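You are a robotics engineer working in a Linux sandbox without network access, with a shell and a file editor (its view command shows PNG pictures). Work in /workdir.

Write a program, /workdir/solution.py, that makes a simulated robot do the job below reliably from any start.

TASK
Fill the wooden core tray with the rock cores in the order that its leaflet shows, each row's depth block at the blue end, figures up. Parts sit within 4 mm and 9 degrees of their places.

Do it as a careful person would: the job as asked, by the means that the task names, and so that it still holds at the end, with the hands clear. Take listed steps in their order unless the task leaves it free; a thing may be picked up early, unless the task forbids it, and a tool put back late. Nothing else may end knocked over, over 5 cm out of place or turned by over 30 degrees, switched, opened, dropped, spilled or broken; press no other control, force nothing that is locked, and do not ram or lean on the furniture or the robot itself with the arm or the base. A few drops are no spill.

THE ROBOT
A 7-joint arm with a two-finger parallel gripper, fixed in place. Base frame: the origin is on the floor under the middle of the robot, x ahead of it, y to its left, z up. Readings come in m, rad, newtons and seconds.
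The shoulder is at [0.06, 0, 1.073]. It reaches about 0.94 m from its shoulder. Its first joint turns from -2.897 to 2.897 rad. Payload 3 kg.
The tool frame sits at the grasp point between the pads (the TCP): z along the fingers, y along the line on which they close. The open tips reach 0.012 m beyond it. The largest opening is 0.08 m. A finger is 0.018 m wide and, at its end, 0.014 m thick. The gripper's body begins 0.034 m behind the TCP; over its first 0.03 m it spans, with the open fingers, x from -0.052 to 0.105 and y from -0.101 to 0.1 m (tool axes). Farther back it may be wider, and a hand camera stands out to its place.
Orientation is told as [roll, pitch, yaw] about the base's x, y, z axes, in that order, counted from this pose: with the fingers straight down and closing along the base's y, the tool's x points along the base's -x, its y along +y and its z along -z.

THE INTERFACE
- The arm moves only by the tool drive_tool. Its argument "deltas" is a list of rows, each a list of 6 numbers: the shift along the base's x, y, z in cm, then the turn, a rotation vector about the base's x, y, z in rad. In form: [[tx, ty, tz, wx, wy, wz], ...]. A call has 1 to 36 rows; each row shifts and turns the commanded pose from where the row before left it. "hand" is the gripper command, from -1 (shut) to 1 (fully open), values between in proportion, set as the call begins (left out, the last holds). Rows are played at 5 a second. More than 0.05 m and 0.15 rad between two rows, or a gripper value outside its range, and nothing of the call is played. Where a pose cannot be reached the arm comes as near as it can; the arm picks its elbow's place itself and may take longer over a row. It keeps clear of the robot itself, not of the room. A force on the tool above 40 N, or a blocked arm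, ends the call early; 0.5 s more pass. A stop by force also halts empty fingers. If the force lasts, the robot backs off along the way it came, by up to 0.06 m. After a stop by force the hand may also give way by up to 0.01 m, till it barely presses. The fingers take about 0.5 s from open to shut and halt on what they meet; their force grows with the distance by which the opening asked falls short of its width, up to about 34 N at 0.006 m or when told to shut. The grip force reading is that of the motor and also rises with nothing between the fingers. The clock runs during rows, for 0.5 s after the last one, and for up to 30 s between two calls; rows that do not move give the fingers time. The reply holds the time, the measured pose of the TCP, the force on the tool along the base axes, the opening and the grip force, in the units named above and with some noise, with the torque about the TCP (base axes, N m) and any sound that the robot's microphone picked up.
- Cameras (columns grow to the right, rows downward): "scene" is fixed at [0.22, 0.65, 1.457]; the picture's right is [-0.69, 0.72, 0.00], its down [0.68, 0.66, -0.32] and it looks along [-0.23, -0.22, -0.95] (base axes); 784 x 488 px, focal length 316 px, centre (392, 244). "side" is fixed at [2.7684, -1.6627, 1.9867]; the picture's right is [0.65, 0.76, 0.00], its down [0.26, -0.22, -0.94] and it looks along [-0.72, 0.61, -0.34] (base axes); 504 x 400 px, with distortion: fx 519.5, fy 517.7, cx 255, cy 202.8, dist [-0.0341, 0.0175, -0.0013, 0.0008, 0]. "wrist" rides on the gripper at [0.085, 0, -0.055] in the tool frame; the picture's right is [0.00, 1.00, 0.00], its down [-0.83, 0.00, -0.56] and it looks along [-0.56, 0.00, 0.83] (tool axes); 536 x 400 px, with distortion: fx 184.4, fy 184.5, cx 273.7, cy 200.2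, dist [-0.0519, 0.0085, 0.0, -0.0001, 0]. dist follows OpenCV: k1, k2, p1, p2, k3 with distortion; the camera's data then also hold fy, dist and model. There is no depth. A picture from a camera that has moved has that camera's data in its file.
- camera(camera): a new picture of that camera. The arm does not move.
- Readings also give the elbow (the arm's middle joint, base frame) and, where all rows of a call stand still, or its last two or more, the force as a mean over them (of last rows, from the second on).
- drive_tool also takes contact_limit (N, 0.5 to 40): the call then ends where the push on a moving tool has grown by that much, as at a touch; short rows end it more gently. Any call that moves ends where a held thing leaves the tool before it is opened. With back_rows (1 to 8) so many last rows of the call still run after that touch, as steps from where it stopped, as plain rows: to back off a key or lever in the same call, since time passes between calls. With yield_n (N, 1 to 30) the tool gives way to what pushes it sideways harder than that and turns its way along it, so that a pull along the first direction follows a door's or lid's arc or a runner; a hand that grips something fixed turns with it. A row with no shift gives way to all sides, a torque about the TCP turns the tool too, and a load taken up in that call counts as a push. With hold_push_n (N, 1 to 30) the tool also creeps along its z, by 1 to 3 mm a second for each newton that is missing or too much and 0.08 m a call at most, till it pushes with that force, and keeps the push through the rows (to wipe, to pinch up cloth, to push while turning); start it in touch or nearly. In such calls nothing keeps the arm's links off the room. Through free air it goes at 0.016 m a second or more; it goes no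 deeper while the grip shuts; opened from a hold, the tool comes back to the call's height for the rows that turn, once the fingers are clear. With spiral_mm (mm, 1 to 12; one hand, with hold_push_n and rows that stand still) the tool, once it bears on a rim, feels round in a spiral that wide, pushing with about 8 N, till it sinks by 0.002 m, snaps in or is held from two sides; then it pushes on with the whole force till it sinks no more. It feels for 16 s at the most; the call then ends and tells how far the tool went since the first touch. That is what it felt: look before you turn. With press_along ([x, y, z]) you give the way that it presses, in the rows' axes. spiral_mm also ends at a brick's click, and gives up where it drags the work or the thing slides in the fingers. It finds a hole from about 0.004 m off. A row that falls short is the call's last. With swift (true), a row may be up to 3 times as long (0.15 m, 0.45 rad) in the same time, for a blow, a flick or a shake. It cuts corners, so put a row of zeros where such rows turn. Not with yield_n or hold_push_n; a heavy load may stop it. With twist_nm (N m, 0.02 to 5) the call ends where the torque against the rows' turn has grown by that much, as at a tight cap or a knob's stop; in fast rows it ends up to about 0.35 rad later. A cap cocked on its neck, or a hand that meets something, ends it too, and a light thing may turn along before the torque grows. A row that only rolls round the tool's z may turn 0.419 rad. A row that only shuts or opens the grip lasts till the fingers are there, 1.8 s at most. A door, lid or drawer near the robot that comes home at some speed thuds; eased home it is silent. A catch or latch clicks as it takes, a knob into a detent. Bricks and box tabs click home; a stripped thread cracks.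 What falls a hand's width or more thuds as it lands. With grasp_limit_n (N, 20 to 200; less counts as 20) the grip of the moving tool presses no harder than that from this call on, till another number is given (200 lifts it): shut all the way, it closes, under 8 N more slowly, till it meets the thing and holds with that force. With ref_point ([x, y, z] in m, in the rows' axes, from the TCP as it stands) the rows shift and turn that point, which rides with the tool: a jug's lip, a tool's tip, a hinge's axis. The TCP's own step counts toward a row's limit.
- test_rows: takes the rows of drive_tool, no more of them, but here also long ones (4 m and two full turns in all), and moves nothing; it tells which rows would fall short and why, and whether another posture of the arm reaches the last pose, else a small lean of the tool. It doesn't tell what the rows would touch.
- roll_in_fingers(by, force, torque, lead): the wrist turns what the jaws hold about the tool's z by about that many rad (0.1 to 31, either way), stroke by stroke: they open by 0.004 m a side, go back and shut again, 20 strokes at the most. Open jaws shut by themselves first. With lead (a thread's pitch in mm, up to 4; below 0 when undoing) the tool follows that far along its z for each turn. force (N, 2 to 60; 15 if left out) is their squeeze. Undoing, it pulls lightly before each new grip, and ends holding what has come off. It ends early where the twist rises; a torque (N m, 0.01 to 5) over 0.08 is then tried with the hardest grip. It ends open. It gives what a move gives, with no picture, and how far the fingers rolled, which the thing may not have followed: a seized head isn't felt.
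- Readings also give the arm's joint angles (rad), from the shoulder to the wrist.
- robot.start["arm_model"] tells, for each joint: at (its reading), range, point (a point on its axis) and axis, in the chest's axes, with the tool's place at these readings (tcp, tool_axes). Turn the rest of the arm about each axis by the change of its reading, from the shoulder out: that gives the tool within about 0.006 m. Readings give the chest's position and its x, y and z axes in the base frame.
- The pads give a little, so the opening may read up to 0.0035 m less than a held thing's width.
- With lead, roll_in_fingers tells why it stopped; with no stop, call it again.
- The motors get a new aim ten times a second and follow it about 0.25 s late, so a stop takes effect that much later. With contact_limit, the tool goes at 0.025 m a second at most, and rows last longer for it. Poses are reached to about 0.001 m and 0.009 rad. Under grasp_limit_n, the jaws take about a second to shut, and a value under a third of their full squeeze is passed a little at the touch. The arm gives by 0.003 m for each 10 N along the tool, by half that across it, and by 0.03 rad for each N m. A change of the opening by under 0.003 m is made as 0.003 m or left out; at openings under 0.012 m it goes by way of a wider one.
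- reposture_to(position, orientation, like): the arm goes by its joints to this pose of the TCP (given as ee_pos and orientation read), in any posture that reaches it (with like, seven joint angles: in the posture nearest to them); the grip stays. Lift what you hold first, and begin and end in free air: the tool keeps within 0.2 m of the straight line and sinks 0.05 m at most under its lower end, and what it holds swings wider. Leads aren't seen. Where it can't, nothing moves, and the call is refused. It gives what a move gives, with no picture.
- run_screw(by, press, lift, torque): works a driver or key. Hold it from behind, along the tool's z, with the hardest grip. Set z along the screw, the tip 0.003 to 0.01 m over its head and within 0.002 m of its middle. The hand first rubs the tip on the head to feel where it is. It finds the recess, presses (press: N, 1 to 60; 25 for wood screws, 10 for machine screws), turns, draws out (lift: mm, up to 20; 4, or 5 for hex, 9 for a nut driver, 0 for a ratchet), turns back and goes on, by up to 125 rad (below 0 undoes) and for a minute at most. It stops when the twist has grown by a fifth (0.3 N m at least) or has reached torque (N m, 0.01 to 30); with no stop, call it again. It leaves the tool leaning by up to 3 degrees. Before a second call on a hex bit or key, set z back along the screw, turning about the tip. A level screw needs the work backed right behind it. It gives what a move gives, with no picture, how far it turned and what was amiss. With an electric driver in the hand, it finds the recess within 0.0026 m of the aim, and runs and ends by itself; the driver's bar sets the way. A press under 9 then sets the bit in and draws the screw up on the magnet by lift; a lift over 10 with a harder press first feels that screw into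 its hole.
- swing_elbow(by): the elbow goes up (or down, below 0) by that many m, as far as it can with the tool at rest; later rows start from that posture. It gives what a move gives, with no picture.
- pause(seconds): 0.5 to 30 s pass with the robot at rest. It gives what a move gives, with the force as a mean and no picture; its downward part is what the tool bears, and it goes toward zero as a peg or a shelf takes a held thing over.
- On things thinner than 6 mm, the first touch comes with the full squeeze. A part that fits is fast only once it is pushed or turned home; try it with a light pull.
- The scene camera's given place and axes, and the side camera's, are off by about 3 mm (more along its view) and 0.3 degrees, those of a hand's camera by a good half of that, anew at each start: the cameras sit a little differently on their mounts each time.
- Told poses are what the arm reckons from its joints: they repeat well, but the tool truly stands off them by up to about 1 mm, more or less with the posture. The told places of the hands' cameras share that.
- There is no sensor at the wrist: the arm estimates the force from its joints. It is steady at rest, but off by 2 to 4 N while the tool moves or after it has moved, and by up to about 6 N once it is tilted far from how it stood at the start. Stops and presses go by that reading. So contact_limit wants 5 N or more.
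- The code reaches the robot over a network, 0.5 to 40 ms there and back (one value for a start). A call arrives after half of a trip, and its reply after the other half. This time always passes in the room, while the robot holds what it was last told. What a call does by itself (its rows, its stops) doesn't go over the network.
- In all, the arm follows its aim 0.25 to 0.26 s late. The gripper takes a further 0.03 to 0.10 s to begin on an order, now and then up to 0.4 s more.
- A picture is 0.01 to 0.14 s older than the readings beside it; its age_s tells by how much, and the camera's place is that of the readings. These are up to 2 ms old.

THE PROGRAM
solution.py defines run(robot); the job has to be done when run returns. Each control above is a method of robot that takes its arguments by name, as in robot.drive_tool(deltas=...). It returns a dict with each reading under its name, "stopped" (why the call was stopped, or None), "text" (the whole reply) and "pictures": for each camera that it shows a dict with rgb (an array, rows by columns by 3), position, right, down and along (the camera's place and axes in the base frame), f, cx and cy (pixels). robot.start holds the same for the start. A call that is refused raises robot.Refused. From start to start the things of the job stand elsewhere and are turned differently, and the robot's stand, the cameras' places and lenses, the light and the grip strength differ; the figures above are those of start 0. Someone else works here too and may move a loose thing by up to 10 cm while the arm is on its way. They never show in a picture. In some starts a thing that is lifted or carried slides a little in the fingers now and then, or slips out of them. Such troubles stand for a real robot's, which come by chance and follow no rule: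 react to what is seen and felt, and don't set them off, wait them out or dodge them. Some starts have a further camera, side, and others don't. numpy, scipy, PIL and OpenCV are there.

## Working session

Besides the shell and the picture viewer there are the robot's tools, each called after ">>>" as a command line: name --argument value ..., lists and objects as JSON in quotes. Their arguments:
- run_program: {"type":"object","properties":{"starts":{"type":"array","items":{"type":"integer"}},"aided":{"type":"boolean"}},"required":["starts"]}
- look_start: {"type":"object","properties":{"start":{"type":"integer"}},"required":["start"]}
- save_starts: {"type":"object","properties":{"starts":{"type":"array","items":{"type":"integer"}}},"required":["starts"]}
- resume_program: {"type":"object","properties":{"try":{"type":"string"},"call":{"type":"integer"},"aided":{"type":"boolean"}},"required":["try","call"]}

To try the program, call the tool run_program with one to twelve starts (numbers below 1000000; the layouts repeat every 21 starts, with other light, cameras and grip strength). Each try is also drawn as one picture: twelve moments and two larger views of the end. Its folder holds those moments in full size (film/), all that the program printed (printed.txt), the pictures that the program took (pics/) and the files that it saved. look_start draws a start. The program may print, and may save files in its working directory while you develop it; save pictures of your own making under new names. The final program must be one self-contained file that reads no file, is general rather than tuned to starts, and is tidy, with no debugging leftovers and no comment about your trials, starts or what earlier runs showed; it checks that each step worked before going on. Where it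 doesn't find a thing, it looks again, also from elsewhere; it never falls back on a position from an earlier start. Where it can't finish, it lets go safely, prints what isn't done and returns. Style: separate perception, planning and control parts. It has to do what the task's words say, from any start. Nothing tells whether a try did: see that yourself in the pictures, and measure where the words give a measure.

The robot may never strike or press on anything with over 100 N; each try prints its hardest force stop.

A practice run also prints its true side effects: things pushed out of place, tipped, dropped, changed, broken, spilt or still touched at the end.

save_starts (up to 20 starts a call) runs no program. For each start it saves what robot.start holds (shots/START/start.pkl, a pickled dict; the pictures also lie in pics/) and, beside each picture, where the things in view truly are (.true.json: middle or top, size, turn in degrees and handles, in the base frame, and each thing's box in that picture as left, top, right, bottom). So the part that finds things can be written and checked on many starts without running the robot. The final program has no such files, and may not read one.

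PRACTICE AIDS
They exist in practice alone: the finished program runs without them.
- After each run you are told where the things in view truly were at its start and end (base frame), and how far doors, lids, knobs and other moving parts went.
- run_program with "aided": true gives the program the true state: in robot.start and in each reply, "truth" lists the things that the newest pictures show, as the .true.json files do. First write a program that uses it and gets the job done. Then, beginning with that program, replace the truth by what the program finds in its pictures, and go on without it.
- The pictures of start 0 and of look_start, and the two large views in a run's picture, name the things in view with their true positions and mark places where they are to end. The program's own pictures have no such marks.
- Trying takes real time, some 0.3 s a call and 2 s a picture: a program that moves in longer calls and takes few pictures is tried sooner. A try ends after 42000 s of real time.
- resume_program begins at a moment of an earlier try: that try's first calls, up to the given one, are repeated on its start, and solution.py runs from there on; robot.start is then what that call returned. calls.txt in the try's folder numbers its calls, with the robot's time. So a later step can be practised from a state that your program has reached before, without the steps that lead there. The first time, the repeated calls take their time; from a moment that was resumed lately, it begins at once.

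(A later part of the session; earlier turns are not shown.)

```bash
cd /workdir/dev/src; cat a_head.py b_geometry.py c_view.py d_edges.py
```

```text
"""Fills the core tray with its depth blocks and rock cores as the leaflet shows.

Parts of this file: the things of the job, geometry, perception, planning, control, and the job
itself. Lengths are in m, angles in rad, poses in the base frame unless said otherwise.
"""
import copy
import itertools

import cv2
import numpy as np
from scipy import ndimage
from scipy.spatial import ConvexHull
from scipy.spatial.transform import Rotation

# ======================================================================================
# The things of the job
# ======================================================================================

TABLE_Z = 0.74
CORE_RADIUS = 0.018
BLOCK_HALF = np.array([0.009, 0.018, 0.019])  # the figures are on its +z face
LEAFLET_HALF = np.array([0.210, 0.1485, 0.0005])  # printed on its +z face
LEAFLET_SLOPE = np.radians(60)

# Tray frame: origin under its middle, x from the blue end along the rows, z up.
ROW_LENGTH = 0.300
ROW_PITCH = 0.055
WALL = 0.015
FLOOR_TOP, DIVIDER_TOP, END_TOP = 0.015, 0.029, 0.041
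TRAY_HALF = np.array([ROW_LENGTH / 2 + WALL, 1.5 * ROW_PITCH + WALL / 2])

# The leaflet's plan: for each row, from the tray's +y side on, the colour of its depth block and
# then its cores, counted from the blue end.
PLAN = (
    ("red", ("sandstone", 0.095), ("sandstone", 0.040), ("sandstone", 0.065), ("limestone", 0.072)),
    ("yellow", ("limestone", 0.048), ("limestone", 0.096), ("schist", 0.048), ("schist", 0.080)),
    ("white", ("basalt", 0.068), ("basalt", 0.040), ("granite", 0.040), ("granite", 0.072), ("gneiss", 0.052)),
)

# Lightness, redness and yellowness against the table top (see Palette): mean and spread.
COLOURS = {
    "red": ((-0.70, 0.630, -0.015), (0.50, 0.170, 0.035)),
    "yellow": ((-0.60, 0.135, 0.850), (0.38, 0.032, 0.220)),
    "white": ((-0.10, 0.000, 0.000), (0.30, 0.016, 0.020)),
    "sandstone": ((-0.80, 0.342, 0.373), (0.32, 0.036, 0.058)),
    "limestone": ((-0.20, 0.055, 0.156), (0.30, 0.019, 0.026)),
    "schist": ((-0.68, -0.220, 0.119), (0.32, 0.045, 0.035)),
    "basalt": ((-1.20, -0.048, -0.122), (0.30, 0.024, 0.032)),
    "granite": ((-0.48, 0.281, 0.011), (0.38, 0.032, 0.030)),
    "gneiss": ((-0.54, -0.055, -0.093), (0.25, 0.019, 0.024)),
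    "wood": ((-0.52, 0.125, 0.185), (0.30, 0.028, 0.052)),
    "blue": ((-0.70, -0.177, -0.384), (0.32, 0.055, 0.080)),
}
LOOK_ALIKES = {"basalt": "gneiss", "gneiss": "basalt", "red": "granite"}

# ======================================================================================
# Geometry
# ======================================================================================

X, Y, Z = np.eye(3)


def norm(v):
    return np.linalg.norm(v, axis=-1)


def unit(v):
    return v / np.maximum(norm(v), 1e-12)[..., None]


def turn(vector):
    return Rotation.from_rotvec(vector).as_matrix()


def turn_vector(matrix):
    return Rotation.from_matrix(matrix).as_rotvec()


def turn_onto(a, b):
    """The shortest turn that takes direction a to direction b."""
    return turn(unit(np.cross(a, b)) * np.arctan2(norm(np.cross(a, b)), a @ b))


def frame(y, z):
    return np.stack(np.broadcast_arrays(np.cross(y, z), y, z), -1)


def heading(angle):
    return np.array([np.cos(angle), np.sin(angle), 0.0])


def bearing(v):
    return np.arctan2(v[1], v[0])


def at_height(point, z):
    return np.array([point[0], point[1], z])


def lattice(*axes):
    return np.stack(np.meshgrid(*axes, indexing="ij"), -1).reshape(-1, len(axes))


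class Pose:
    """A frame: its origin p and its axes, the columns of R."""

    def __init__(self, p=(0.0, 0.0, 0.0), R=np.eye(3)):
        self.p = np.array(p, float)
        self.R = np.array(R, float)

    def __matmul__(self, other):
        return Pose(self.outer(other.p), self.R @ other.R)

    def inverse(self):
        return Pose(-self.p @ self.R, self.R.T)

    def outer(self, points):
        return points @ self.R.T + self.p

    def inner(self, points):
        return (points - self.p) @ self.R

    def shifted(self, shift):
        return Pose(self.p + shift, self.R)

    def nudged(self, step):
        """Shifted by step[:3] and turned by step[3:], both in its own axes."""
        return self @ Pose(step[:3], turn(step[3:]))

    def step_to(self, other):
        return np.r_[self.inner(other.p), turn_vector(self.R.T @ other.R)]


def dot(a, b):
    return np.sum(a * b, -1)


def spread_along(half, spacing):
    """A column of evenly spaced places between -half and half."""
    return np.linspace(-half, half, max(2, int(2 * half / spacing)) + 2)[1:-1, None]


def joined(pieces):
    """Joins pieces of outline, each given as points, their directions and a count of faces."""
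    batch = np.broadcast_shapes(*[np.shape(column)[:-2] for piece in pieces for column in piece])
    pieces = [np.broadcast_arrays(*piece, np.zeros(batch + (1, 3)))[:3] for piece in pieces]
    points, runs, faces = [np.concatenate(column, -2) for column in zip(*pieces)]
    return points, runs, faces[..., 0]


class Box:
    """A box about `middle`, square to the frame that it is given in."""

    def __init__(self, half, middle=(0.0, 0.0, 0.0), chamfer=0.0):
        self.chamfer = chamfer
        self.half = np.array(half, float)
        self.middle = np.array(middle, float)

    def depth(self, eye, rays):
        """Multiple of each ray at which it enters the shape; infinite where it misses."""
        eye = eye - self.middle.astype(rays.dtype)
        near, far = -np.inf, np.inf
        for k, half in enumerate(self.half.tolist()):
            slope = 1 / np.where(rays[..., k] == 0, 1e-12, rays[..., k])
            middle, reach = -eye[..., k] * slope, half * np.abs(slope)
            near, far = np.maximum(near, middle - reach), np.minimum(far, middle + reach)
        return np.where((near < far) & (near > 0), near, np.inf)

    def distance(self, points):
        beyond = np.abs(points - self.middle) - self.half
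        return norm(np.maximum(beyond, 0)) + np.minimum(beyond.max(-1), 0)

    def edges(self, eye, spacing):
        """Points on the edges, their directions, and how many faces next to them the eye sees."""
        eye = (eye - self.middle)[..., None, None, :]
        pieces = []
        for k, a, b in itertools.product(range(3), (-1, 1), (-1, 1)):
            sides, run = np.roll([0, a, b], k), np.eye(3)[k]
            points = self.middle + sides * (self.half - self.chamfer / 2) + run * spread_along(self.half[k], spacing)
            pieces.append((points, run, np.sum(sides * eye > self.half, -1)))
        return joined(pieces)

    def extent(self, way):
        """How far the shape reaches from its middle in a direction."""
        return np.abs(way) @ self.half

    def surface(self, spacing=0.009):
        grid = lattice(*[np.linspace(-1, 1, 2 + int(2 * half / spacing)) for half in self.half])
        return self.middle + grid[np.abs(grid).max(1) == 1] * self.half


class Cylinder:
    """A core: its axis is x."""

    ROUGHNESS = (0.0011, 0.0002)  # by which its broken ends and its side look smaller than they are

    def __init__(self, length):
        self.half = np.array([length / 2, CORE_RADIUS, CORE_RADIUS])

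    def depth(self, eye, rays):
        a = rays[..., 1] ** 2 + rays[..., 2] ** 2 + 1e-12
        b = rays[..., 1] * eye[..., 1] + rays[..., 2] * eye[..., 2]
        square = b * b - a * (eye[..., 1] ** 2 + eye[..., 2] ** 2 - CORE_RADIUS ** 2)
        root = np.sqrt(np.maximum(square, 0))
        slope = 1 / np.where(rays[..., 0] == 0, 1e-12, rays[..., 0])
        middle, reach = -eye[..., 0] * slope, float(self.half[0]) * np.abs(slope)
        near = np.maximum((-b - root) / a, middle - reach)
        far = np.minimum((-b + root) / a, middle + reach)
        return np.where((near < far) & (near > 0), near, np.inf)

    def distance(self, points):
        along = np.abs(points[..., 0]) - self.half[0]
        across = np.hypot(points[..., 1], points[..., 2]) - CORE_RADIUS
        outside = np.hypot(np.maximum(along, 0), np.maximum(across, 0))
        return outside + np.minimum(np.maximum(along, across), 0)

    @staticmethod
    def _spokes(angles):
        return np.stack([0 * angles, np.cos(angles), np.sin(angles)], -1)

    def edges(self, eye, spacing):
        half, radius = self.half[:2] - self.ROUGHNESS
        eye = eye[..., None, :]
        spokes = self._spokes(np.arange(0, 2 * np.pi, spacing / radius))
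        in_front = (dot(spokes, eye) > radius)[..., None].astype(int)
        pieces = [(end * half * X + radius * spokes, np.cross(X, spokes), in_front + (end * eye[..., :1] > half))
                  for end in (-1, 1)]
        grazing = np.arccos(radius / np.maximum(norm(eye[..., 1:]), radius))
        for side in (-1, 1):
            flank = radius * self._spokes(np.arctan2(eye[..., 2], eye[..., 1]) + side * grazing)
            pieces.append((flank + X * spread_along(half, spacing), X, 1))
        return joined(pieces)

    def extent(self, way):
        return np.abs(way[..., 0]) * self.half[0] + norm(way[..., 1:]) * CORE_RADIUS

    def surface(self):
        ring = CORE_RADIUS * self._spokes(np.arange(16) * np.pi / 8)
        return np.vstack([ring + X * x for x in np.linspace(-1, 1, 7) * self.half[0]])


class TrayShape:
    """The tray's floor, its four long walls and its two ends."""

    def __init__(self):
        self.floor = Box([*TRAY_HALF, FLOOR_TOP / 2], Z * FLOOR_TOP / 2)
        self.dividers = [Box([ROW_LENGTH / 2, WALL / 2, DIVIDER_TOP / 2],
                             [0, k * ROW_PITCH, DIVIDER_TOP / 2]) for k in (-1.5, -0.5, 0.5, 1.5)]
        self.ends = [Box([WALL / 2, TRAY_HALF[1], END_TOP / 2],
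                         [k * (ROW_LENGTH + WALL) / 2, 0, END_TOP / 2]) for k in (-1, 1)]
        self.boxes = [self.floor] + self.dividers + self.ends
        self.half = np.array([*TRAY_HALF, END_TOP])

    def depth(self, eye, rays):
        return np.min([box.depth(eye, rays) for box in self.boxes], 0)

    def distance(self, points):
        return np.min([box.distance(points) for box in self.boxes], 0)

    def edges(self, eye, spacing):
        """The long upper edges of all walls, which show from anywhere above."""
        pieces = []
        for boxes, along, across, sparse in ((self.dividers, X, Y, 3), (self.ends, Y, X, 1)):
            for box, side in itertools.product(boxes, (-1, 1)):
                middle = box.middle + (Z + side * across) * box.half
                pieces.append((middle + along * spread_along(along @ box.half, spacing * sparse), along, 1))
        return joined(pieces)

    def extent(self, way):
        return 0 * way[..., 0]


class Body:
    """A shape at a pose; the pose is None while it is not known."""

    def __init__(self, shape, pose=None):
        self.shape = shape
        self.pose = pose

    def depth(self, eye, rays):
        return self.shape.depth(self.pose.inner(eye), rays @ self.pose.R)

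    def distance(self, points):
        return self.shape.distance(self.pose.inner(points))

    def at(self, pose):
        twin = copy.copy(self)
        twin.pose = pose
        return twin


def nearest_depth(bodies, eye, rays):
    depth = np.full(rays.shape[:-1], np.inf)
    for body in bodies:
        depth = np.minimum(depth, body.depth(eye, rays))
    return depth


class Part(Body):
    """A core or a depth block, and its place in the tray."""

    def __init__(self, material, length=None):
        self.is_core = length is not None
        super().__init__(Cylinder(length) if self.is_core else Box(BLOCK_HALF, chamfer=0.0007))
        self.material = material
        self.name = f"{1000 * length:.0f} mm {material} core" if self.is_core else f"{material} depth block"
        self.length = 2 * self.shape.half[0]
        self.row = self.gap = self.place = None
        self.last_seen = None

    def points(self):
        return self.pose.outer(self.shape.surface())

    def bulk(self):
        """Points on the part and within it."""
        return np.vstack([self.points(), self.pose.outer(self.shape.surface() * (0.9, 0.5, 0.5))])

    def bottom(self):
        return self.pose.p[2] - self.shape.extent(self.pose.R[2])


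def planned_parts():
    """All parts in the order of the leaflet's steps, evenly spaced along their rows."""
    rows = [[Part(colour)] + [Part(*core) for core in cores] for colour, *cores in PLAN]
    for row, y in zip(rows, (ROW_PITCH, 0, -ROW_PITCH)):
        gap = (ROW_LENGTH - sum(part.length for part in row)) / (len(row) + 1)
        x = -ROW_LENGTH / 2
        for part in row:
            x += gap + part.length
            part.row, part.gap = row, gap
            part.place = np.array([x - part.length / 2, y, FLOOR_TOP + part.shape.half[2]])
    return [rows[k][0] for k in (1, 0, 2)] + [core for row in rows for core in row[1:]]


# ======================================================================================
# Perception: pictures
# ======================================================================================

FINGER_PROFILE = ((0.0120, 0.0145), (-0.006, 0.0170), (-0.021, 0.0265), (-0.036, 0.0265))  # z, thickness
FINGER_HALF_WIDTH = 0.0095


def camera_pose(picture):
    return Pose(picture["position"], np.transpose([picture[k] for k in ("right", "down", "along")]))


def sample(image, pixels, method=cv2.INTER_LINEAR):
    """The image at pixel places (column, row), given in an array of any shape."""
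    flat = np.asarray(pixels, np.float32).reshape(-1, 2)
    count, width = len(flat), 256
    padded = np.pad(flat, ((0, width - count % width), (0, 0))).reshape(-1, width, 2)
    values = cv2.remap(image, padded, None, method, borderMode=cv2.BORDER_REPLICATE)
    values = values.reshape((-1,) + image.shape[2:])[:count]
    return values.reshape(pixels.shape[:-1] + image.shape[2:])


class View:
    """One picture with the camera that took it."""

    def __init__(self, picture):
        self.rgb = np.asarray(picture["rgb"], np.float32)
        self.told = self.pose = camera_pose(picture)
        self.focal = np.array([picture["f"], picture.get("fy", picture["f"])])
        self.centre = np.array([picture["cx"], picture["cy"]]) - 0.5
        self.lens = np.array(picture.get("dist", np.zeros(5)), float)
        self.size = np.array(self.rgb.shape[1::-1])
        self.open = np.pad(np.ones(self.size[::-1] - 4, np.uint8), 2)
        red, green, blue = np.log(self.rgb + 12).transpose(2, 0, 1)
        self.light = (red + green + blue) / 3
        hues = cv2.GaussianBlur(np.dstack([2 * (red - green), 1.5 * (blue - green)]), (0, 0), 0.7)
        self.tones = np.dstack([1.7 * np.exp(0.8 * (self.light - np.median(self.light))), hues])
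        self.blueness = cv2.GaussianBlur(blue - red, (0, 0), 0.7)
        self.likeness, self.hints, self._slants = {}, {}, {}

    def slant(self, blur):
        """Cosine and sine of twice the direction across each edge, fading over `blur` pixels."""
        if blur not in self._slants:
            dx, dy = [cv2.Sobel(self.tones, -1, k, 1 - k, scale=0.25) for k in (1, 0)]
            slant = np.dstack([dot(dx, dx) - dot(dy, dy), 2 * dot(dx, dy)])
            slant *= (self.open / (cv2.dilate(norm(slant), np.ones((3, 3))) + 0.004))[..., None]
            self._slants[blur] = cv2.GaussianBlur(slant, (0, 0), blur) * (0.4 + blur)
        return self._slants[blur]

    def _bend(self, flat):
        k1, k2, p1, p2, k3 = self.lens
        x, y = flat[..., 0], flat[..., 1]
        r2 = np.minimum(x * x + y * y, 6.0)
        scale = 1 + r2 * (k1 + r2 * (k2 + r2 * k3))
        return np.stack([x * scale + 2 * p1 * x * y + p2 * (r2 + 2 * x * x),
                         y * scale + 2 * p2 * x * y + p1 * (r2 + 2 * y * y)], -1)

    def project(self, points):
        local = self.pose.inner(points)
        flat = np.clip(local[..., :2] / np.maximum(local[..., 2:], 1e-6), -5, 5)
        return self._bend(flat) * self.focal + self.centre

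    def rays(self, pixels):
        bent = (pixels - self.centre) / self.focal
        flat = bent
        for _ in range(6):
            flat = flat + bent - self._bend(flat)
        return unit(np.concatenate([flat, np.ones_like(flat[..., :1])], -1)) @ self.pose.R.T

    def on_level(self, pixels, z):
        """Where the pixels' rays come down to height z."""
        rays = self.rays(pixels)
        return self.pose.p + rays * (z - self.pose.p[2]) / np.minimum(rays[..., 2:], -1e-3)

    def shows(self, pixels):
        """Which pixel places lie in the picture and are not covered by the hand."""
        return sample(self.open, pixels, cv2.INTER_NEAREST) > 0

    def cover(self, corners):
        hull = cv2.convexHull(np.round(self.project(corners)).astype(np.int32))
        cv2.fillConvexPoly(self.open, hull, 0)
        cv2.polylines(self.open, [hull], True, 0, 5)

    def cover_hand(self, tool, gap):
        """Blanks out the fingers and the gripper's body."""
        for side, pair in itertools.product((-1, 1), itertools.pairwise(FINGER_PROFILE)):
            self.cover(tool.outer(np.array([
                (x, side * (gap / 2 + y), z) for z, thickness in pair for y in (0, thickness)
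                for x in (-FINGER_HALF_WIDTH, FINGER_HALF_WIDTH + 0.001)])))
        rim = self.project(tool.outer(np.array([0.009, 0, -0.0315])))
        self.open[int(rim[1]) - 2:] = 0


# ======================================================================================
# Perception: fitting shapes to edges
# ======================================================================================

class Outline:
    """The edges of a body that one view shows, and where the picture has edges near them."""

    def __init__(self, view, body, others=(), spacing=3.0):
        self.view = view
        eye = body.pose.inner(view.pose.p)
        points, runs, faces = body.shape.edges(eye, max(spacing * norm(eye) / view.focal[0], 0.0012))
        world = body.pose.outer(points)
        ranges = norm(world - view.pose.p)
        hiding = [body, *others] if isinstance(body.shape, TrayShape) else others
        depth = nearest_depth(hiding, view.pose.p, unit(world - view.pose.p))
        pixels = view.project(world)
        keep = (faces > 0) & view.shows(pixels) & (depth > ranges - 0.0015)
        self.points, self.pixels = points[keep], pixels[keep]
        ahead = view.project(body.pose.outer(self.points + 1e-4 * runs[keep]))
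        self.tangents = unit(ahead - self.pixels)
        self.normals = self.tangents[:, ::-1] * (1, -1)
        crevice = np.any([other.distance(world[keep]) < 0.006 for other in others if isinstance(body, Part)], 0)
        crown = view.project(body.pose.p + Z * body.shape.extent(body.pose.R[2]))
        self.darker = crevice * np.sign(dot(self.normals, self.pixels - crown))  # the side that is in shade
        self.offsets = self.strengths = np.zeros(len(self.points))
        self.slack = np.maximum(0.8, 0.0011 * view.focal[0] / ranges[keep])

    def match(self, reach):
        """Finds for each point the clearest edge within `reach` pixels across the outline."""
        steps = np.arange(-reach - 1, reach + 1.01, 0.5)
        across = self.pixels[:, None] + self.normals[:, None] * steps[:, None]
        profile = sum(sample(self.view.tones, across + k * self.tangents[:, None], cv2.INTER_CUBIC)
                      for k in (-1, 0, 1)) / 3
        slope = norm(profile[:, 2:] - profile[:, :-2])
        before, here, after, steps = slope[:, :-2], slope[:, 1:-1], slope[:, 2:], steps[2:-2]
        peaks = here * (here >= before) * (here >= after) * self.view.shows(across[:, 2:-2])
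        unlikely = (profile[:, 3:-1, 0] - profile[:, 1:-3, 0]) * self.darker[:, None] > 0
        best = np.arange(len(peaks)), np.argmax(np.sqrt(peaks) * np.exp(-(steps / reach) ** 2 - unlikely), 1)
        curve = np.minimum(before[best] - 2 * here[best] + after[best], -1e-6)
        self.offsets = steps[best[1]] + np.clip(0.25 * (before[best] - after[best]) / curve, -0.5, 0.5)
        self.strengths = np.clip((peaks[best] - 0.02) / 0.06, 0, 1)
        return self

    def misses(self, pose):
        """Pixels by which the outline at `pose` lies off the matched edges."""
        moved = self.view.project(pose.outer(self.points)) - self.pixels
        return np.sum(moved * self.normals, 1) - self.offsets


def robust_step(misses, weights, spread, drift, scale):
    """One Gauss-Newton step that shrugs off outliers and holds to a prior `drift` away."""
    base = misses(np.zeros(len(spread)))
    slopes = np.stack([(misses(1e-5 * k) - base) / 1e-5 for k in np.eye(len(spread))], 1) * spread
    step = np.zeros(len(spread))
    for width in scale * np.array([3, 2, 1.5, 1, 1, 1]):
        weighted = slopes.T * weights / (1 + ((base + slopes @ step) / width) ** 2)
        step = -np.linalg.solve(weighted @ slopes + np.eye(len(spread)), weighted @ base + drift / spread)
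    return step * spread


def agreement(outlines):
    """Share of the outlines' points that have an edge right at them."""
    close = np.concatenate([o.strengths * (np.abs(o.offsets) < o.slack) for o in outlines])
    return close.sum() / max(len(close), 20)


def fit_edges(body, views, spread, others=(), reaches=(4, 3, 2, 2)):
    """Moves the body onto the views' edges, by about `spread` at most; gives the agreement."""
    prior, spread = body.pose, np.maximum(spread, 1e-7)
    for reach in reaches:
        outlines = [Outline(view, body, others).match(reach) for view in views]
        step = robust_step(
            lambda step: np.concatenate([o.misses(body.pose.nudged(step)) for o in outlines]),
            np.concatenate([o.strengths for o in outlines]), spread, prior.step_to(body.pose), reach / 5)
        body.pose = body.pose.nudged(step)
    return agreement([Outline(view, body, others).match(2) for view in views])


def calibrate_mount(tray, views):
    """Fits the tray's pose together with how the wrist camera truly sits on its mount."""
    spread = np.array([0.02, 0.02, 0.003, 1e-7, 1e-7, 0.1] + [0.002] * 3 + [0.004] * 3)
    prior, mount = tray.pose, Pose()

    def misses(step):
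        for view in views:
            view.pose = view.told @ mount.nudged(step[6:])
        return np.concatenate([o.misses(tray.pose.nudged(step[:6])) for o in outlines])

    for reach in (5, 4, 3, 2, 2):
        outlines = [Outline(view, tray).match(reach) for view in views]
        drift = np.r_[prior.step_to(tray.pose), Pose().step_to(mount)]
        step = robust_step(misses, np.concatenate([o.strengths for o in outlines]), spread, drift, reach / 5)
        tray.pose, mount = tray.pose.nudged(step[:6]), mount.nudged(step[6:])
        for view in views:
            view.pose = view.told @ mount
    return mount, agreement([Outline(view, tray).match(2) for view in views])
```

```bash
cd /workdir/dev/src; cat e_furniture.py f_parts.py
```

```text
# ======================================================================================
# Perception: tray, table and leaflet
# ======================================================================================

BLUE_TOP = lattice([-0.162, -0.1575, -0.153], np.linspace(-0.088, 0.088, 15), [END_TOP])


def tray_likeness(view, places):
    """How much a tray at each place (x, y, yaw) looks blue at its end and striped along its rows."""
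    along = np.linspace(-0.14, 0.14, 12)

    def mean(image, points):
        spin = turn(places[:, 2:] * Z)
        world = points @ spin.transpose(0, 2, 1) + (places * (1, 1, 0) + Z * TABLE_Z)[:, None]
        return sample(image, view.project(world)).mean(1)

    walls = lattice(along, np.add.outer(np.arange(-1.5, 2) * ROW_PITCH, [-0.004, 0.004]).ravel(), [DIVIDER_TOP])
    rows = lattice(along, np.add.outer(np.arange(-1, 2) * ROW_PITCH, [-0.016, 0.016]).ravel(), [DIVIDER_TOP])
    blue = mean(view.blueness, BLUE_TOP) - mean(view.blueness, np.vstack([walls, BLUE_TOP * (-1, 1, 1)]))
    return np.maximum(blue, 0) * (mean(view.light, walls) - mean(view.light, rows))


def blue_end_fit(tray, views):
    """From 0 to 1, how blue the views show the top of the tray's blue end."""
    places = [view.project(tray.pose.outer(BLUE_TOP)) for view in views]
    blue = np.concatenate([sample(view.likeness["blue"], at[view.shows(at)]) for view, at in zip(views, places)])
    return blue.sum() / max(len(blue), len(BLUE_TOP))


def align_tray(view, guess, shift=0.03, swing=0.15):
    """The most tray-like pose near a guess, and its likeness."""
    end = guess.outer(-X * TRAY_HALF[0])
    best = np.array([end[0], end[1], bearing(guess.R[:, 0])])
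    for scale in (1, 0.25):
        trials = best + lattice(*[np.linspace(-scale, scale, 11)] * 3) * (shift, shift, swing)
        places = trials + TRAY_HALF[0] * np.array([heading(yaw) for yaw in trials[:, 2]])
        likeness = tray_likeness(view, places)
        best, place = trials[likeness.argmax()], places[likeness.argmax()]
    return Pose(at_height(place, TABLE_Z), turn(Z * place[2])), likeness.max()


def find_tray(view):
    """Looks for the tray by its blue end anywhere in a view; None if it does not show."""
    cell, cells = 0.004, np.arange(-250, 250)
    grid = lattice(cells * cell, cells * cell, [TABLE_Z + END_TOP]).reshape(len(cells), len(cells), 3)
    pixels = view.project(grid)
    neutral = np.percentile(view.blueness, 85)
    labels, _ = ndimage.label(view.shows(pixels) & (sample(view.blueness, pixels) > neutral + 0.2))
    found = [(None, 0.1)]
    for index, box in enumerate(ndimage.find_objects(labels), 1):
        points = grid[box][labels[box] == index]
        if len(points) < 40:
            continue
        variances, axes = np.linalg.eigh(np.cov(points[:, :2].T))
        width, length = np.sqrt(12 * np.abs(variances))
        if 0.13 < length < 0.24 and width < 0.08:
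            for yaw in bearing(axes[:, 0]) + np.array([0, np.pi]):
                guess = Pose(points.mean(0) + TRAY_HALF[0] * heading(yaw), turn(Z * yaw))
                found.append(align_tray(view, guess))
    return max(found, key=lambda entry: entry[1])[0]


# ======================================================================================
# Perception: cores and depth blocks
# ======================================================================================

RANDOM = np.random.default_rng(0)


class Palette:
    """Tells materials apart by their colour against that of the table top around the tray."""

    def __init__(self, tray, views):
        around = lattice(np.arange(-0.3, 0.3, 0.004), np.arange(-0.2, 0.2, 0.004), [0])
        around = tray.pose.outer(around[tray.shape.distance(around) > 0.02])
        places = [view.project(around) for view in views]
        rgb = np.vstack([sample(view.rgb, at[view.shows(at)]) for view, at in zip(views, places)])
        rgb = rgb[rgb[:, 2] >= np.median(rgb[:, 2])] + 1
        self.tint = np.median(rgb / rgb[:, 1:2], 0)

    def label(self, view):
        """Gives the view, for each material, a picture of how likely each pixel shows it."""
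        rgb = cv2.GaussianBlur(view.rgb, (0, 0), 0.8) / self.tint
        light = rgb[..., 1]
        grey = (view.open > 0) & (np.ptp(rgb, axis=-1) < 0.08 * light) & (light > 0.8 * np.median(light))
        level = np.median(light[grey]) if grey.sum() > 500 else np.percentile(light, 90)
        red, green, blue = np.log(rgb / max(level, 1) + 0.05).transpose(2, 0, 1)
        light = (red + green + blue) / 3
        colour = (light, red - green + 0.055 * light, green - blue + 0.09 * light)  # shade looks warmer
        odds = {}
        for material, (means, spreads) in COLOURS.items():
            square = sum(((value - mean) / spread) ** 2 for value, mean, spread in zip(colour, means, spreads))
            weight = (3 if material in ("white", "wood") else 1) / float(np.prod(spreads))
            odds[material] = weight * (1 + square / 8) ** -5.5
        total = sum(odds.values()) + 0.02
        view.likeness = {material: (odds[material] + 0.7 * odds.get(LOOK_ALIKES.get(material), 0)) / total
                         for material in COLOURS}
        bright = cv2.morphologyEx(light, cv2.MORPH_TOPHAT, np.ones((35, 35)))
        bright = cv2.morphologyEx(bright * view.likeness["white"], cv2.MORPH_CLOSE, np.ones((7, 7)))
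        figures = cv2.morphologyEx(light, cv2.MORPH_BLACKHAT, np.ones((5, 5)))
        figures = cv2.blur(figures * cv2.erode(cv2.blur(view.likeness["white"], (7, 7)), np.ones((5, 5))), (7, 7))
        white = np.clip((bright - 0.06) / 0.12, 0, 1) * np.clip(0.5 + figures / 0.08, 0, 1)
        view.hints = dict(view.likeness, white=white)
        return view


def resemblance(shape, material, view, p, R, blur):
    """For poses p, R: how well edges and colour in a view fit the shape, and the view's weight."""
    eye = np.einsum("nji,nj->ni", R, view.pose.p - p)
    points, runs, faces = shape.edges(eye, 0.007 + shape.half.max() / 20)
    world = p[:, None] + points @ R.transpose(0, 2, 1)
    pixels, middle = view.project(world), view.project(p)[:, None]
    along = view.project(world + 1e-3 * runs @ R.transpose(0, 2, 1)) - pixels
    outward = unit(along)[..., ::-1] * (1, -1)
    outward *= np.sign(dot(outward, pixels - middle))[..., None]
    lengths = norm(along) * (faces > 0)
    seen = lengths * view.shows(pixels)

    def mean(values, weights):
        return dot(values, weights) / (weights.sum(1) + 1e-9)

    slant = sample(view.slant(blur), pixels)
    edge = slant[..., 0] * (outward[..., 0] ** 2 - outward[..., 1] ** 2) + slant[..., 1] * 2 * outward.prod(-1)
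    step = outward * (1.5 + 0.001 * view.focal[0] / norm(eye))[:, None, None]
    deep, inside, outside = sample(view.likeness[material], np.array([(pixels + middle) / 2, pixels - step, pixels + step]))
    colour = mean(0.4 * deep + 0.6 * inside - 0.5 * outside, seen * (faces == 1))
    share = seen.sum(1) / (lengths.sum(1) + 1e-9)
    return share * (mean(edge, seen) + colour), share


def search_pose(shape, material, views, p, R, shift, swing, blurs=(2.5,) * 5 + (1.0,) * 6, axes=np.eye(3)):
    """Breeds the poses p, R towards the one at which the views best show the shape."""
    count = 160
    for scale, blur in zip(np.geomspace(1, 0.08, len(blurs)), blurs):
        p[:, 2] = np.maximum(p[:, 2], TABLE_Z + shape.extent(R[:, 2]))
        fits, shares = np.sum([resemblance(shape, material, view, p, R, blur) for view in views], 0)
        scores = fits / (shares + 0.3)
        best = np.argsort(-scores)[:max(4, int(30 * scale))]
        found = Pose(p[best[0]], R[best[0]])
        parents = np.resize(best, count)
        noise = RANDOM.normal(size=(count, 6)) * scale * (np.arange(count) >= len(best))[:, None]
        p, R = p[parents] + noise[:, :3] * shift @ axes.T, turn(noise[:, 3:] * swing @ axes.T) @ R[parents]
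    return found


def likely_spots(material, views, known, count):
    """Places on the table where the views agree on a patch of the material that no known body explains."""
    cell = 0.005
    eyes = np.array([view.pose.p for view in views])
    xs, ys = [np.arange(eyes[:, k].min() - 0.35, eyes[:, k].max() + 0.35, cell) for k in (0, 1)]
    grid = lattice(xs, ys, [TABLE_Z + (0.036 if material == "white" else 0.026)]).reshape(len(xs), len(ys), 3)
    votes, weights = np.zeros((2, len(xs), len(ys)))
    for view in views:
        near = norm(grid - view.pose.p) < 0.5
        sights = grid[near] - view.pose.p
        pixels = view.project(grid[near])
        weight = view.shows(pixels) * (0.3 * sights[:, 2] / dot(sights, sights)) ** 2
        hint = sample(view.hints[material], pixels) * (weight > 0)
        weight[hint > 0.1] *= np.isinf(nearest_depth(known, view.pose.p, sights[hint > 0.1]))
        votes[near] += weight * hint
        weights[near] += weight
    share = (votes / (weights + 0.15)) ** 2
    patch = ndimage.gaussian_filter(share, 1.5) - ndimage.gaussian_filter(share, 7)
    peaks = (patch == ndimage.maximum_filter(patch, 9)) & (patch > 0.04)
    return grid[peaks][np.argsort(-patch[peaks])[:count]]


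def views_of(point, views, count=4):
    """The views that show a point best: from near, from above and clear of the hand."""
    around = point + lattice([-0.02, 0, 0.02], [-0.02, 0, 0.02], [0])
    worth = np.array([view.shows(view.project(around)).mean() ** 2 * (view.pose.p - point)[2]
                      / norm(view.pose.p - point) ** 2.5 for view in views])
    return [views[k] for k in np.argsort(-worth)[:count] if worth[k] > 0.25 * worth.max()]


def guess_pose(part, spot, views):
    """The pose near a spot, lying or standing, at which the part best fits the views."""
    count = 600
    rests = [0 * X] * 4 + [Y * np.pi / 2] + ([] if part.is_core else [Y * np.pi / 2])
    R = turn(RANDOM.uniform(0, np.pi, (count, 1)) * Z) @ turn(np.resize(rests, (count, 3)))
    p = spot + RANDOM.normal(size=(count, 3)) * (0.012, 0.012, 0)
    p[:, 2] = TABLE_Z + part.shape.extent(R[:, 2]) + np.abs(RANDOM.normal(0, 0.010, count))
    return search_pose(part.shape, part.material, views, p, R, (0.005, 0.005, 0.003), (0.08, 0.08, 0.25))


def evidence(part, views, others):
    """From 0 to 1, how well the views bear out the part's outline and colour at its pose."""
    outlines = [Outline(view, part, others).match(3) for view in views]
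    inside, outside = [], []
    for view, outline in zip(views, outlines):
        middle, likeness = view.project(part.pose.p), view.likeness[part.material]
        inside.extend(sample(likeness, middle + 0.7 * (outline.pixels - middle)))
        beyond = outline.pixels + 4 * unit(outline.pixels - middle)
        bare = np.isinf(nearest_depth([part, *others], view.pose.p, view.rays(beyond)))
        outside.extend(sample(likeness, beyond) * bare * (part.material != "white"))
    colour = (np.sum(inside) - 2 * np.sum(outside)) / max(len(inside), 20)
    support = agreement(outlines) * np.sqrt(max(colour, 0))
    return support ** 1.8 if part.material == "white" else support  # the table has that colour, too


def settle(part, views, others, floor_under, may_lean=True):
    """Fits the part's pose to the views and gives the evidence for it.

    A part that is nearly level is set level, on the floor that `floor_under` names for it."""
    axis = part.pose.R[:, 0]
    if part.is_core and abs(axis[2]) < 0.9:
        side = unit(np.cross(Z, axis))
        part.pose = Pose(part.pose.p, frame(side, np.cross(axis, side)))
    swing = ((0.1 if may_lean and len(views) > 1 else 0.01) + 0.1 * np.abs(part.pose.R[2])) * (not part.is_core, 1, 1)
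    fit_edges(part, views, np.r_[0.003 - 0.0025 * (not may_lean) * np.abs(part.pose.R[2]), swing], others)
    support, up = evidence(part, views, others), part.pose.R[2]
    level = np.round(up)
    if norm(up - level) * part.shape.half.max() > 0.002 or support < 0.2:
        return support
    part.pose = Pose(part.pose.p, part.pose.R @ turn_onto(level, up))
    sight = np.mean([unit(part.pose.p - view.pose.p) for view in views], 0)
    part.pose = part.pose.shifted(sight / sight[2] * (floor_under(part) - part.bottom()))
    fit_edges(part, views, np.r_[0.002 * (1 - np.abs(level)), 0.05 * np.abs(level)], others, (3, 2, 2))
    return max(support, evidence(part, views, others))


def lettering(block, face, views, others):
    """How strongly a face of a block is marked; None where no view shows that face well."""
    half = block.shape.half
    across = [np.eye(3)[k] * half[k] for k in range(3) if not face[k]]
    points = block.pose.outer(face * half + lattice(np.linspace(-0.7, 0.7, 13), np.linspace(-0.8, 0.8, 29)) @ across)
    marks = []
    for view in views:
        sights, pixels = points - view.pose.p, view.project(points)
        free = view.shows(pixels) & (nearest_depth(others, view.pose.p, sights) > 1)
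        if free.mean() > 0.7 and unit(sights.mean(0)) @ block.pose.R @ face < -0.4 and norm(sights[0]) < 0.33:
            light = sample(view.light, pixels).reshape(13, 29)
            detail = ndimage.gaussian_filter(light, 0.8) - ndimage.gaussian_filter(light, 4)
            marks.append(np.percentile(np.abs(detail).ravel()[free], 70))
    return max(marks, default=None)


def find_leaflet(tray, views, known=None):
    """The leaflet, which leans on its stand behind the tray."""
    count, shape = 1500, Box(LEAFLET_HALF)
    guesses = [known] if known else []
    while len(guesses) < 2:
        R = tray.pose.R @ turn(RANDOM.uniform(-0.45, 0.45, (count, 1)) * Z) @ turn(X * LEAFLET_SLOPE)
        p = tray.pose.outer(RANDOM.uniform((-0.25, 0.19, 0), (0.25, 0.38, 0), (count, 3)))
        p[:, 2] += shape.extent(R[:, 2]) + 0.003
        pose = search_pose(shape, "white", views, p, R, (0.015, 0.015, 0), (0, 0, 0.06), (5.0,) * 7 + (2.0,) * 7)
        guesses.append(Body(shape, pose))
    return max(guesses, key=lambda leaflet: fit_edges(leaflet, views, np.array([0.005] * 3 + [0.02] * 3), [tray]))
```

```bash
cd /workdir/dev/src; cat g_scene.py h_paths.py
```

```text
# ======================================================================================
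# Perception: what is known of the table
# ======================================================================================

SURE = 0.5  # evidence from which a part counts as found
BOARD_TOP, RIB_TOP = 0.008, 0.013  # of the boards on which cores may lie, over the table


class Ground:
    """A map of where the table top is bare and where boards lie on it."""

    CELL, CELLS = 0.01, 241

    def __init__(self):
        steps = (np.arange(self.CELLS) - self.CELLS // 2) * self.CELL
        self.grid = lattice(steps, steps, [TABLE_Z]).reshape(self.CELLS, self.CELLS, 3)
        self.votes = np.zeros((self.CELLS, self.CELLS), np.float32)
        self.bare = self.votes > 0

    def update(self, view, bodies):
        near = norm(self.grid - view.pose.p) < min(0.45, 2 * (view.pose.p[2] - TABLE_Z))
        pixels = view.project(self.grid[near])
        seen = view.shows(pixels) & (nearest_depth(bodies, view.pose.p, self.grid[near] - view.pose.p) > 1)
        near[near] = seen
        vote = sample(view.likeness["white"] - view.likeness["wood"], pixels[seen])
        self.votes[near] += 0.4 * np.abs(vote) * (np.sign(vote) - self.votes[near])
        self.bare = self.votes + 0.5 * cv2.GaussianBlur(self.votes, (0, 0), 1.5) > 0.02

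    def is_bare(self, points):
        cells = np.clip(np.round(points[..., :2] / self.CELL).astype(int) + self.CELLS // 2, 0, self.CELLS - 1)
        return self.bare[cells[..., 0], cells[..., 1]]

    def height(self, points):
        return TABLE_Z + RIB_TOP * ~self.is_bare(points)


class Scene:
    """The tray, the leaflet and the parts, as last seen."""

    def __init__(self):
        self.tray = Body(TrayShape())
        self.parts = planned_parts()
        self.ground = Ground()
        self.table = self.leaflet = self.palette = None
        self.span = np.array([-TRAY_HALF, TRAY_HALF])  # in the table's axes, of all that has stood on it

    def bodies(self, *without):
        return [body for body in (self.tray, self.leaflet, *self.parts)
                if body is not None and body.pose is not None and body not in without]

    def missing(self):
        return [part for part in self.parts if part.pose is None]

    def lose(self, part):
        part.last_seen, part.pose = part.pose.p, None

    # ---- the tray ----

    def in_tray(self):
        return [part for part in self.parts
                if part.pose is not None and np.all(np.abs(self.tray.pose.inner(part.pose.p)[:2]) < TRAY_HALF)]

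    def move_tray(self, pose):
        for part in self.in_tray():
            part.pose = pose @ self.tray.pose.inverse() @ part.pose
        self.tray.pose = pose

    def tray_has_moved(self, view):
        others, twin = self.bodies(self.tray), self.tray.at(self.tray.pose)
        if len(Outline(view, twin, others).points) < 80:
            return False
        fit = fit_edges(twin, [view], np.array([0.001, 0.001, 0, 0, 0, 0.007]), others, (6, 4, 3, 3))
        step = self.tray.pose.step_to(twin.pose)
        return fit < 0.6 or max(abs(step[0]), abs(step[1]), 0.12 * abs(step[5])) > 0.0017

    def search_tray(self, views, shift):
        """Finds the tray anew, up to `shift` from where it was, and moves its contents along."""
        count = 1500
        p = self.tray.pose.p + RANDOM.uniform(-shift, shift, (count, 3)) * np.linspace(0, 1, count)[:, None] ** 0.4
        R = turn(RANDOM.normal(0, 1.5 * shift, (count, 1)) * Z) @ self.tray.pose.R
        p[:, 2], R[0] = TABLE_Z, self.tray.pose.R
        found = search_pose(self.tray.shape, "wood", views, p, R, (0.008, 0.008, 0), (0, 0, 0.04))
        found.p[2] = self.tray.pose.p[2]
        mix_ups = [sign * step for sign in (-1, 1) for step in (WALL * X, WALL * Y, ROW_PITCH * Y)]
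        twins = [self.tray.at(pose) for pose in [found, self.tray.pose] + [found @ Pose(step) for step in mix_ups]]
        spread, others = np.array([0.005, 0.005, 0, 0, 0, 0.03]), self.bodies(self.tray)
        fits = [fit_edges(twin, views, spread, others) + blue_end_fit(twin, views) for twin in twins]
        self.move_tray(twins[np.argmax(fits)].pose)

    def refit_tray(self, views):
        twin = self.tray.at(self.tray.pose)
        fit = fit_edges(twin, views, np.array([0.005, 0.005, 0.0003, 0, 0, 0.03]), self.bodies(self.tray))
        self.move_tray(twin.pose)
        return fit

    # ---- the parts ----

    def floor_under(self, part):
        """The height of the floor that a level part lies on; its own if it is near none."""
        x, y, bottom = self.tray.pose.inner(at_height(part.pose.p, part.bottom()))
        if abs(x) < TRAY_HALF[0] and abs(y) < TRAY_HALF[1]:
            off_row = abs(y - ROW_PITCH * round(y / ROW_PITCH))
            in_row = off_row + part.shape.extent(self.tray.pose.R[:, 1] @ part.pose.R) < ROW_PITCH / 2
            floors, within = ([FLOOR_TOP], 0.01) if in_row else ([DIVIDER_TOP], 0.004)
        else:
            around = part.points() + 0.012 * unit(part.points() - part.pose.p)
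            bare = self.ground.is_bare(around).mean()
            floors, within = [0] * int(bare > 0.2) + [BOARD_TOP] * int(bare < 0.8), 0.008 if bare > 0.8 else 0.003
        floor = min(floors, key=lambda height: abs(height - bottom))
        return self.tray.pose.p[2] + (floor if abs(floor - bottom) < within else bottom)

    def confirm(self, part, views):
        """Refits a part near where it was; False, and the part counts as lost, if it is not there."""
        others, twin, seated = self.bodies(part), part.at(part.pose), self.is_seated(part)
        if seated:
            twin.pose = Pose(at_height(part.pose.p, self.tray.pose.outer(part.place)[2]),
                             turn(Z * bearing(part.pose.R[:, 0])))
        guesses = [(twin.pose @ Pose(0.004 * k * X), not seated) for k in (-3, -2, -1, 1, 2, 3)]
        support = settle(twin, views, others, self.floor_under, not seated)
        trials = [(support, twin)]
        if support < (0.55 if seated else 0.7):
            guesses.append((guess_pose(part, part.pose.p, views), True))
        for pose, may_lean in guesses if support < 0.88 else ():
            twin = part.at(pose)
            support = settle(twin, views, others, self.floor_under, may_lean)
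            trials.append((support * self._fits_among(twin, others) - 0.08, twin))
        support, twin = max(trials, key=lambda trial: trial[0])
        if support < SURE - 0.1:
            self.lose(part)
            return False
        step = part.pose.step_to(twin.pose)
        if seated and norm(step[:3]) < 0.0035 and norm(step[3:] * (5, 5, 1)) < 0.1:
            twin.pose = part.pose.nudged(step * len(views) / (len(views) + 1.5))
        self._accept(part, twin.pose, support)
        return True

    def recheck(self, views):
        """Refits every part that the views show well."""
        for part in self.parts:
            if part.pose is not None:
                good = [view for view in views_of(part.pose.p, views) if self.shows(view, part)]
                if good:
                    self.confirm(part, good)

    def review(self, views):
        """Refits the known parts and searches the views for the missing ones."""
        self.recheck(views)
        for spare_spots in (2, 3, 9) if views else ():
            self._find_missing(views, spare_spots)
        for view in views:
            self.ground.update(view, self.bodies())

    def shows(self, view, part, steepness=0.6):
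        points, sight = part.points(), part.pose.p - view.pose.p
        free = nearest_depth(self.bodies(part, self.tray), view.pose.p, points - view.pose.p) > 0.97
        return (norm(sight) < 0.36 and unit(sight)[2] < -steepness and free.mean() > 0.6
                and view.shows(view.project(points)).mean() > 0.85)

    def _find_missing(self, views, spare_spots):
        trials, known = [], self.bodies()
        for material in {part.material: None for part in self.missing()}:
            alike = [part for part in self.missing() if part.material == material]
            for spot in likely_spots(material, views, self.bodies(self.tray), 2 * len(alike) + spare_spots):
                best = views_of(spot, views)
                for part in alike:
                    twin = part.at(guess_pose(part, spot, best))
                    trials.append((settle(twin, best, known, self.floor_under) - 0.1 * (len(best) < 2), part, twin))
        for support, part, twin in sorted(trials, key=lambda trial: -trial[0]):
            if support > SURE and part.pose is None and self._fits_among(twin, self.bodies()):
                self._accept(part, twin.pose, support)

    @staticmethod
    def _fits_among(part, bodies):
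        """Whether the part rests on something, and not within another body."""
        points = part.bulk()
        nearest = min(body.distance(points).min() for body in bodies)
        return nearest > -0.006 and -0.006 < part.bottom() - TABLE_Z < (0.06 if nearest < 0.005 else 0.022)

    def _accept(self, part, pose, support):
        part.pose = pose
        if support > 0.65:
            flat = self.table.inner(pose.p)[:2]
            self.span = np.array([np.minimum(self.span[0], flat), np.maximum(self.span[1], flat)])

    def refit_held(self, grasp, view, tool):
        """Measures how the part now sits between the fingers; False if the view does not bear it out.

        One view tells a slide along the fingers well, but a small turn or shift across them poorly."""
        closing, count = np.abs(grasp.grip.R[1]), 400
        expected = grasp.part.at(tool @ grasp.grip)
        trials = [(evidence(expected, [view], []), expected.pose)]
        for swing, doubt in ((0, 0.05), (0.12, 0.27)):
            p = expected.pose.p + RANDOM.normal(size=(count, 3)) * (0.003, 0, 0.006) @ tool.R.T
            R = turn(RANDOM.normal(0, swing, (count, 1)) * tool.R[:, 1]) @ expected.pose.R
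            found = expected.at(search_pose(expected.shape, expected.material, [view], p, R,
                                            (0.002, 0.0002, 0.002), (0, 0.4 * swing, 0), axes=tool.R))
            fit_edges(found, [view], np.r_[0.0003 + 0.003 * (1 - closing), swing * (0.03 + closing)])
            trials.append((evidence(found, [view], []) - doubt, found.pose))
        support, pose = max(trials, key=lambda trial: trial[0])
        grip = tool.inverse() @ pose
        shift, down = grip.p - grasp.grip.p, -grasp.tool.R[2]
        unexplained = shift[0] - np.clip(shift[0], *sorted((0, shift[2] * down[0] / down[2])))
        grip.p -= (0.75 * unexplained * (abs(unexplained) < 0.003), grip.p[1], 0)
        grasp.grip = grip
        return support > 0.25

    def orient_block(self, block, views):
        """Turns the block's frame so that z is its marked face; gives the faces still to be looked at."""
        faces, others = [Z, Y, -Y, -Z], self.bodies(block)
        marks = [lettering(block, face, views, others) for face in faces]
        best = int(np.argmax([mark or 0 for mark in marks]))
        unseen = sorted((face for face, mark in zip(faces, marks) if mark is None),
                        key=lambda face: round(block.pose.R[2] @ face) - 0.5 * face[2])
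        marked = (marks[best] or 0) > 0.06 or not unseen
        face = faces[best] if marked else unseen[0]
        pending = [] if marked else [block.pose.R @ other for other in unseen[1:]]
        if face is not Z:
            block.pose = block.pose @ Pose(R=frame(np.cross(face, X), face))
            settle(block, views, others, self.floor_under)
        return pending

    def _play(self, part, others):
        """How far the part can slide from its place before it has packed those others against a wall."""
        in_row = all(each.pose and norm(self.tray.pose.inner(each.pose.p) - each.place) < 0.012
                     for each in (part, *others))
        return (len(others) + 1) * part.gap if in_row else np.inf

    def misfit(self, part):
        """The part's offset from its place, in the tray's axes, and the angle by which it is askew."""
        pose = self.tray.pose.inverse() @ part.pose
        level = abs(pose.R[0, 0]) if part.is_core else min(abs(pose.R[0, 0]), pose.R[2, 2])
        offset, index = pose.p - part.place, part.row.index(part)
        offset[0] = np.clip(offset[0], -self._play(part, part.row[:index]), self._play(part, part.row[index + 1:]))
        return offset, np.arccos(min(level, 1))

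    def is_seated(self, part, within=0.012, askew_by=0.35):
        """Whether the part lies on the floor of its row, near its place."""
        if part.pose is None:
            return False
        offset, askew = self.misfit(part)
        return abs(offset[0]) < within and abs(offset[1]) < 0.008 and abs(offset[2]) < 0.004 and askew < askew_by

    def is_placed(self, part):
        return self.is_seated(part, 0.0028, 0.13)

    def undone(self):
        return [part for part in self.parts if not self.is_placed(part)]

    def neighbours(self, part, within):
        """The other parts that are so near to a part, the nearest first."""
        gaps = {other: other.distance(part.points()).min() for other in self.parts if other is not part and other.pose}
        return sorted((other for other in gaps if gaps[other] < within), key=gaps.get)

    def strays(self, part):
        """Other parts that lie about in the tray near the part's place."""
        place = self.tray.pose.outer(part.place)
        return [other for other in self.in_tray()
                if other is not part and not self.is_seated(other) and other.distance(place) < part.length / 2 + 0.03]

    def room_for(self, part):
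        """Lowest and highest x in its row at which the part clears the seated parts."""
        low, high = -np.inf, np.inf
        for other in self.parts:
            if other is not part and other.place[1] == part.place[1] and self.is_seated(other):
                x, apart = self.tray.pose.inner(other.pose.p)[0], (part.length + other.length) / 2
                low, high = (max(low, x + apart), high) if x < part.place[0] else (low, min(high, x - apart))
        return low, high


# ======================================================================================
# Planning: reach and paths
# ======================================================================================

WRIST_BACK, WRIST_SIDE = 0.207, 0.088  # the wrist's centre lies this far behind and beside the TCP
SPAN_RANGE = (0.232, 0.718)  # usable distances from the shoulder to the wrist's centre
TWIST_RANGE = (-2.04, 3.61)  # usable turns of the hand, counted from its camera facing the robot


class Reach:
    """Which tool poses the arm can take. Works on single poses and on arrays of them."""

    def __init__(self, shoulder):
        self.shoulder = np.array(shoulder, float)

    def outward(self, p):
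        return unit((p - self.shoulder) * (1, 1, 0))

    def _ahead(self, p, z):
        way = p - self.shoulder
        return unit(way - z * np.sum(way * z, -1, keepdims=True))

    def span(self, p, R):
        z = R[..., 2]
        return norm(p - WRIST_BACK * z - WRIST_SIDE * self._ahead(p, z) - self.shoulder)

    def twist(self, p, R):
        ahead = self._ahead(p, R[..., 2])
        angle = np.arctan2(-np.sum(ahead * R[..., 1], -1), -np.sum(ahead * R[..., 0], -1))
        lowest = np.mean(TWIST_RANGE) - np.pi
        return (angle - lowest) % (2 * np.pi) + lowest

    def allows(self, p, R):
        span, twist = self.span(p, R), self.twist(p, R)
        bent = dot(self._ahead(p, R[..., 2]), self.outward(p)) > 0.1
        bent &= dot(unit(p - self.shoulder), R[..., 2]) < 0.975
        return (bent & (SPAN_RANGE[0] < span) & (span < SPAN_RANGE[1])
                & (TWIST_RANGE[0] < twist) & (twist < TWIST_RANGE[1]))

    def pose(self, p, z, twist):
        """The tool at p with its fingers along z and its hand turned by `twist`."""
        x = -turn(-z * twist) @ self._ahead(p, z)
        return Pose(p, frame(np.cross(z, x), z))

    def swung(self, pose, angle):
        """The pose to which the arm's first joint takes a pose."""
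        return Pose(self.shoulder, turn(Z * angle)) @ pose.shifted(-self.shoulder)

    def between(self, a, b, share):
        """The pose part way from a to b, with the hand turning the way that its joint allows."""
        p = a.p + share * (b.p - a.p)
        radii = [norm((q - self.shoulder)[:2]) for q in (a.p, b.p, p)]
        p = p + self.outward(p) * max(min(radii[0], radii[1], 0.4) - radii[2], 0)
        z = unit(a.R[:, 2] + share * (b.R[:, 2] - a.R[:, 2]))
        pose = self.pose(p, z, (1 - share) * self.twist(a.p, a.R) + share * self.twist(b.p, b.R))
        return pose.shifted(-self.outward(p) * max(self.span(pose.p, pose.R) - SPAN_RANGE[1], 0))

    def path(self, stations, stride):
        """Poses, one for each row of a call, that ease from station to station."""
        poses = []
        for a, b in itertools.pairwise(stations):
            count = max(1, int(np.ceil(1.3 * norm(b.p - a.p) / stride)))
            while True:
                even = np.arange(1, count + 1) / count
                leg = [self.between(a, b, s) for s in even - 0.04 * np.sin(2 * np.pi * even)]
                steps = np.array([c.step_to(d) for c, d in itertools.pairwise([a] + leg)])
                excess = max(norm(steps[:, 3:]).max() / 0.14, norm(steps[:, :3]).max() / 0.048)
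                if excess <= 1 or count > 150:
                    break
                count = int(count * excess) + 1
            poses += leg
        return poses
```

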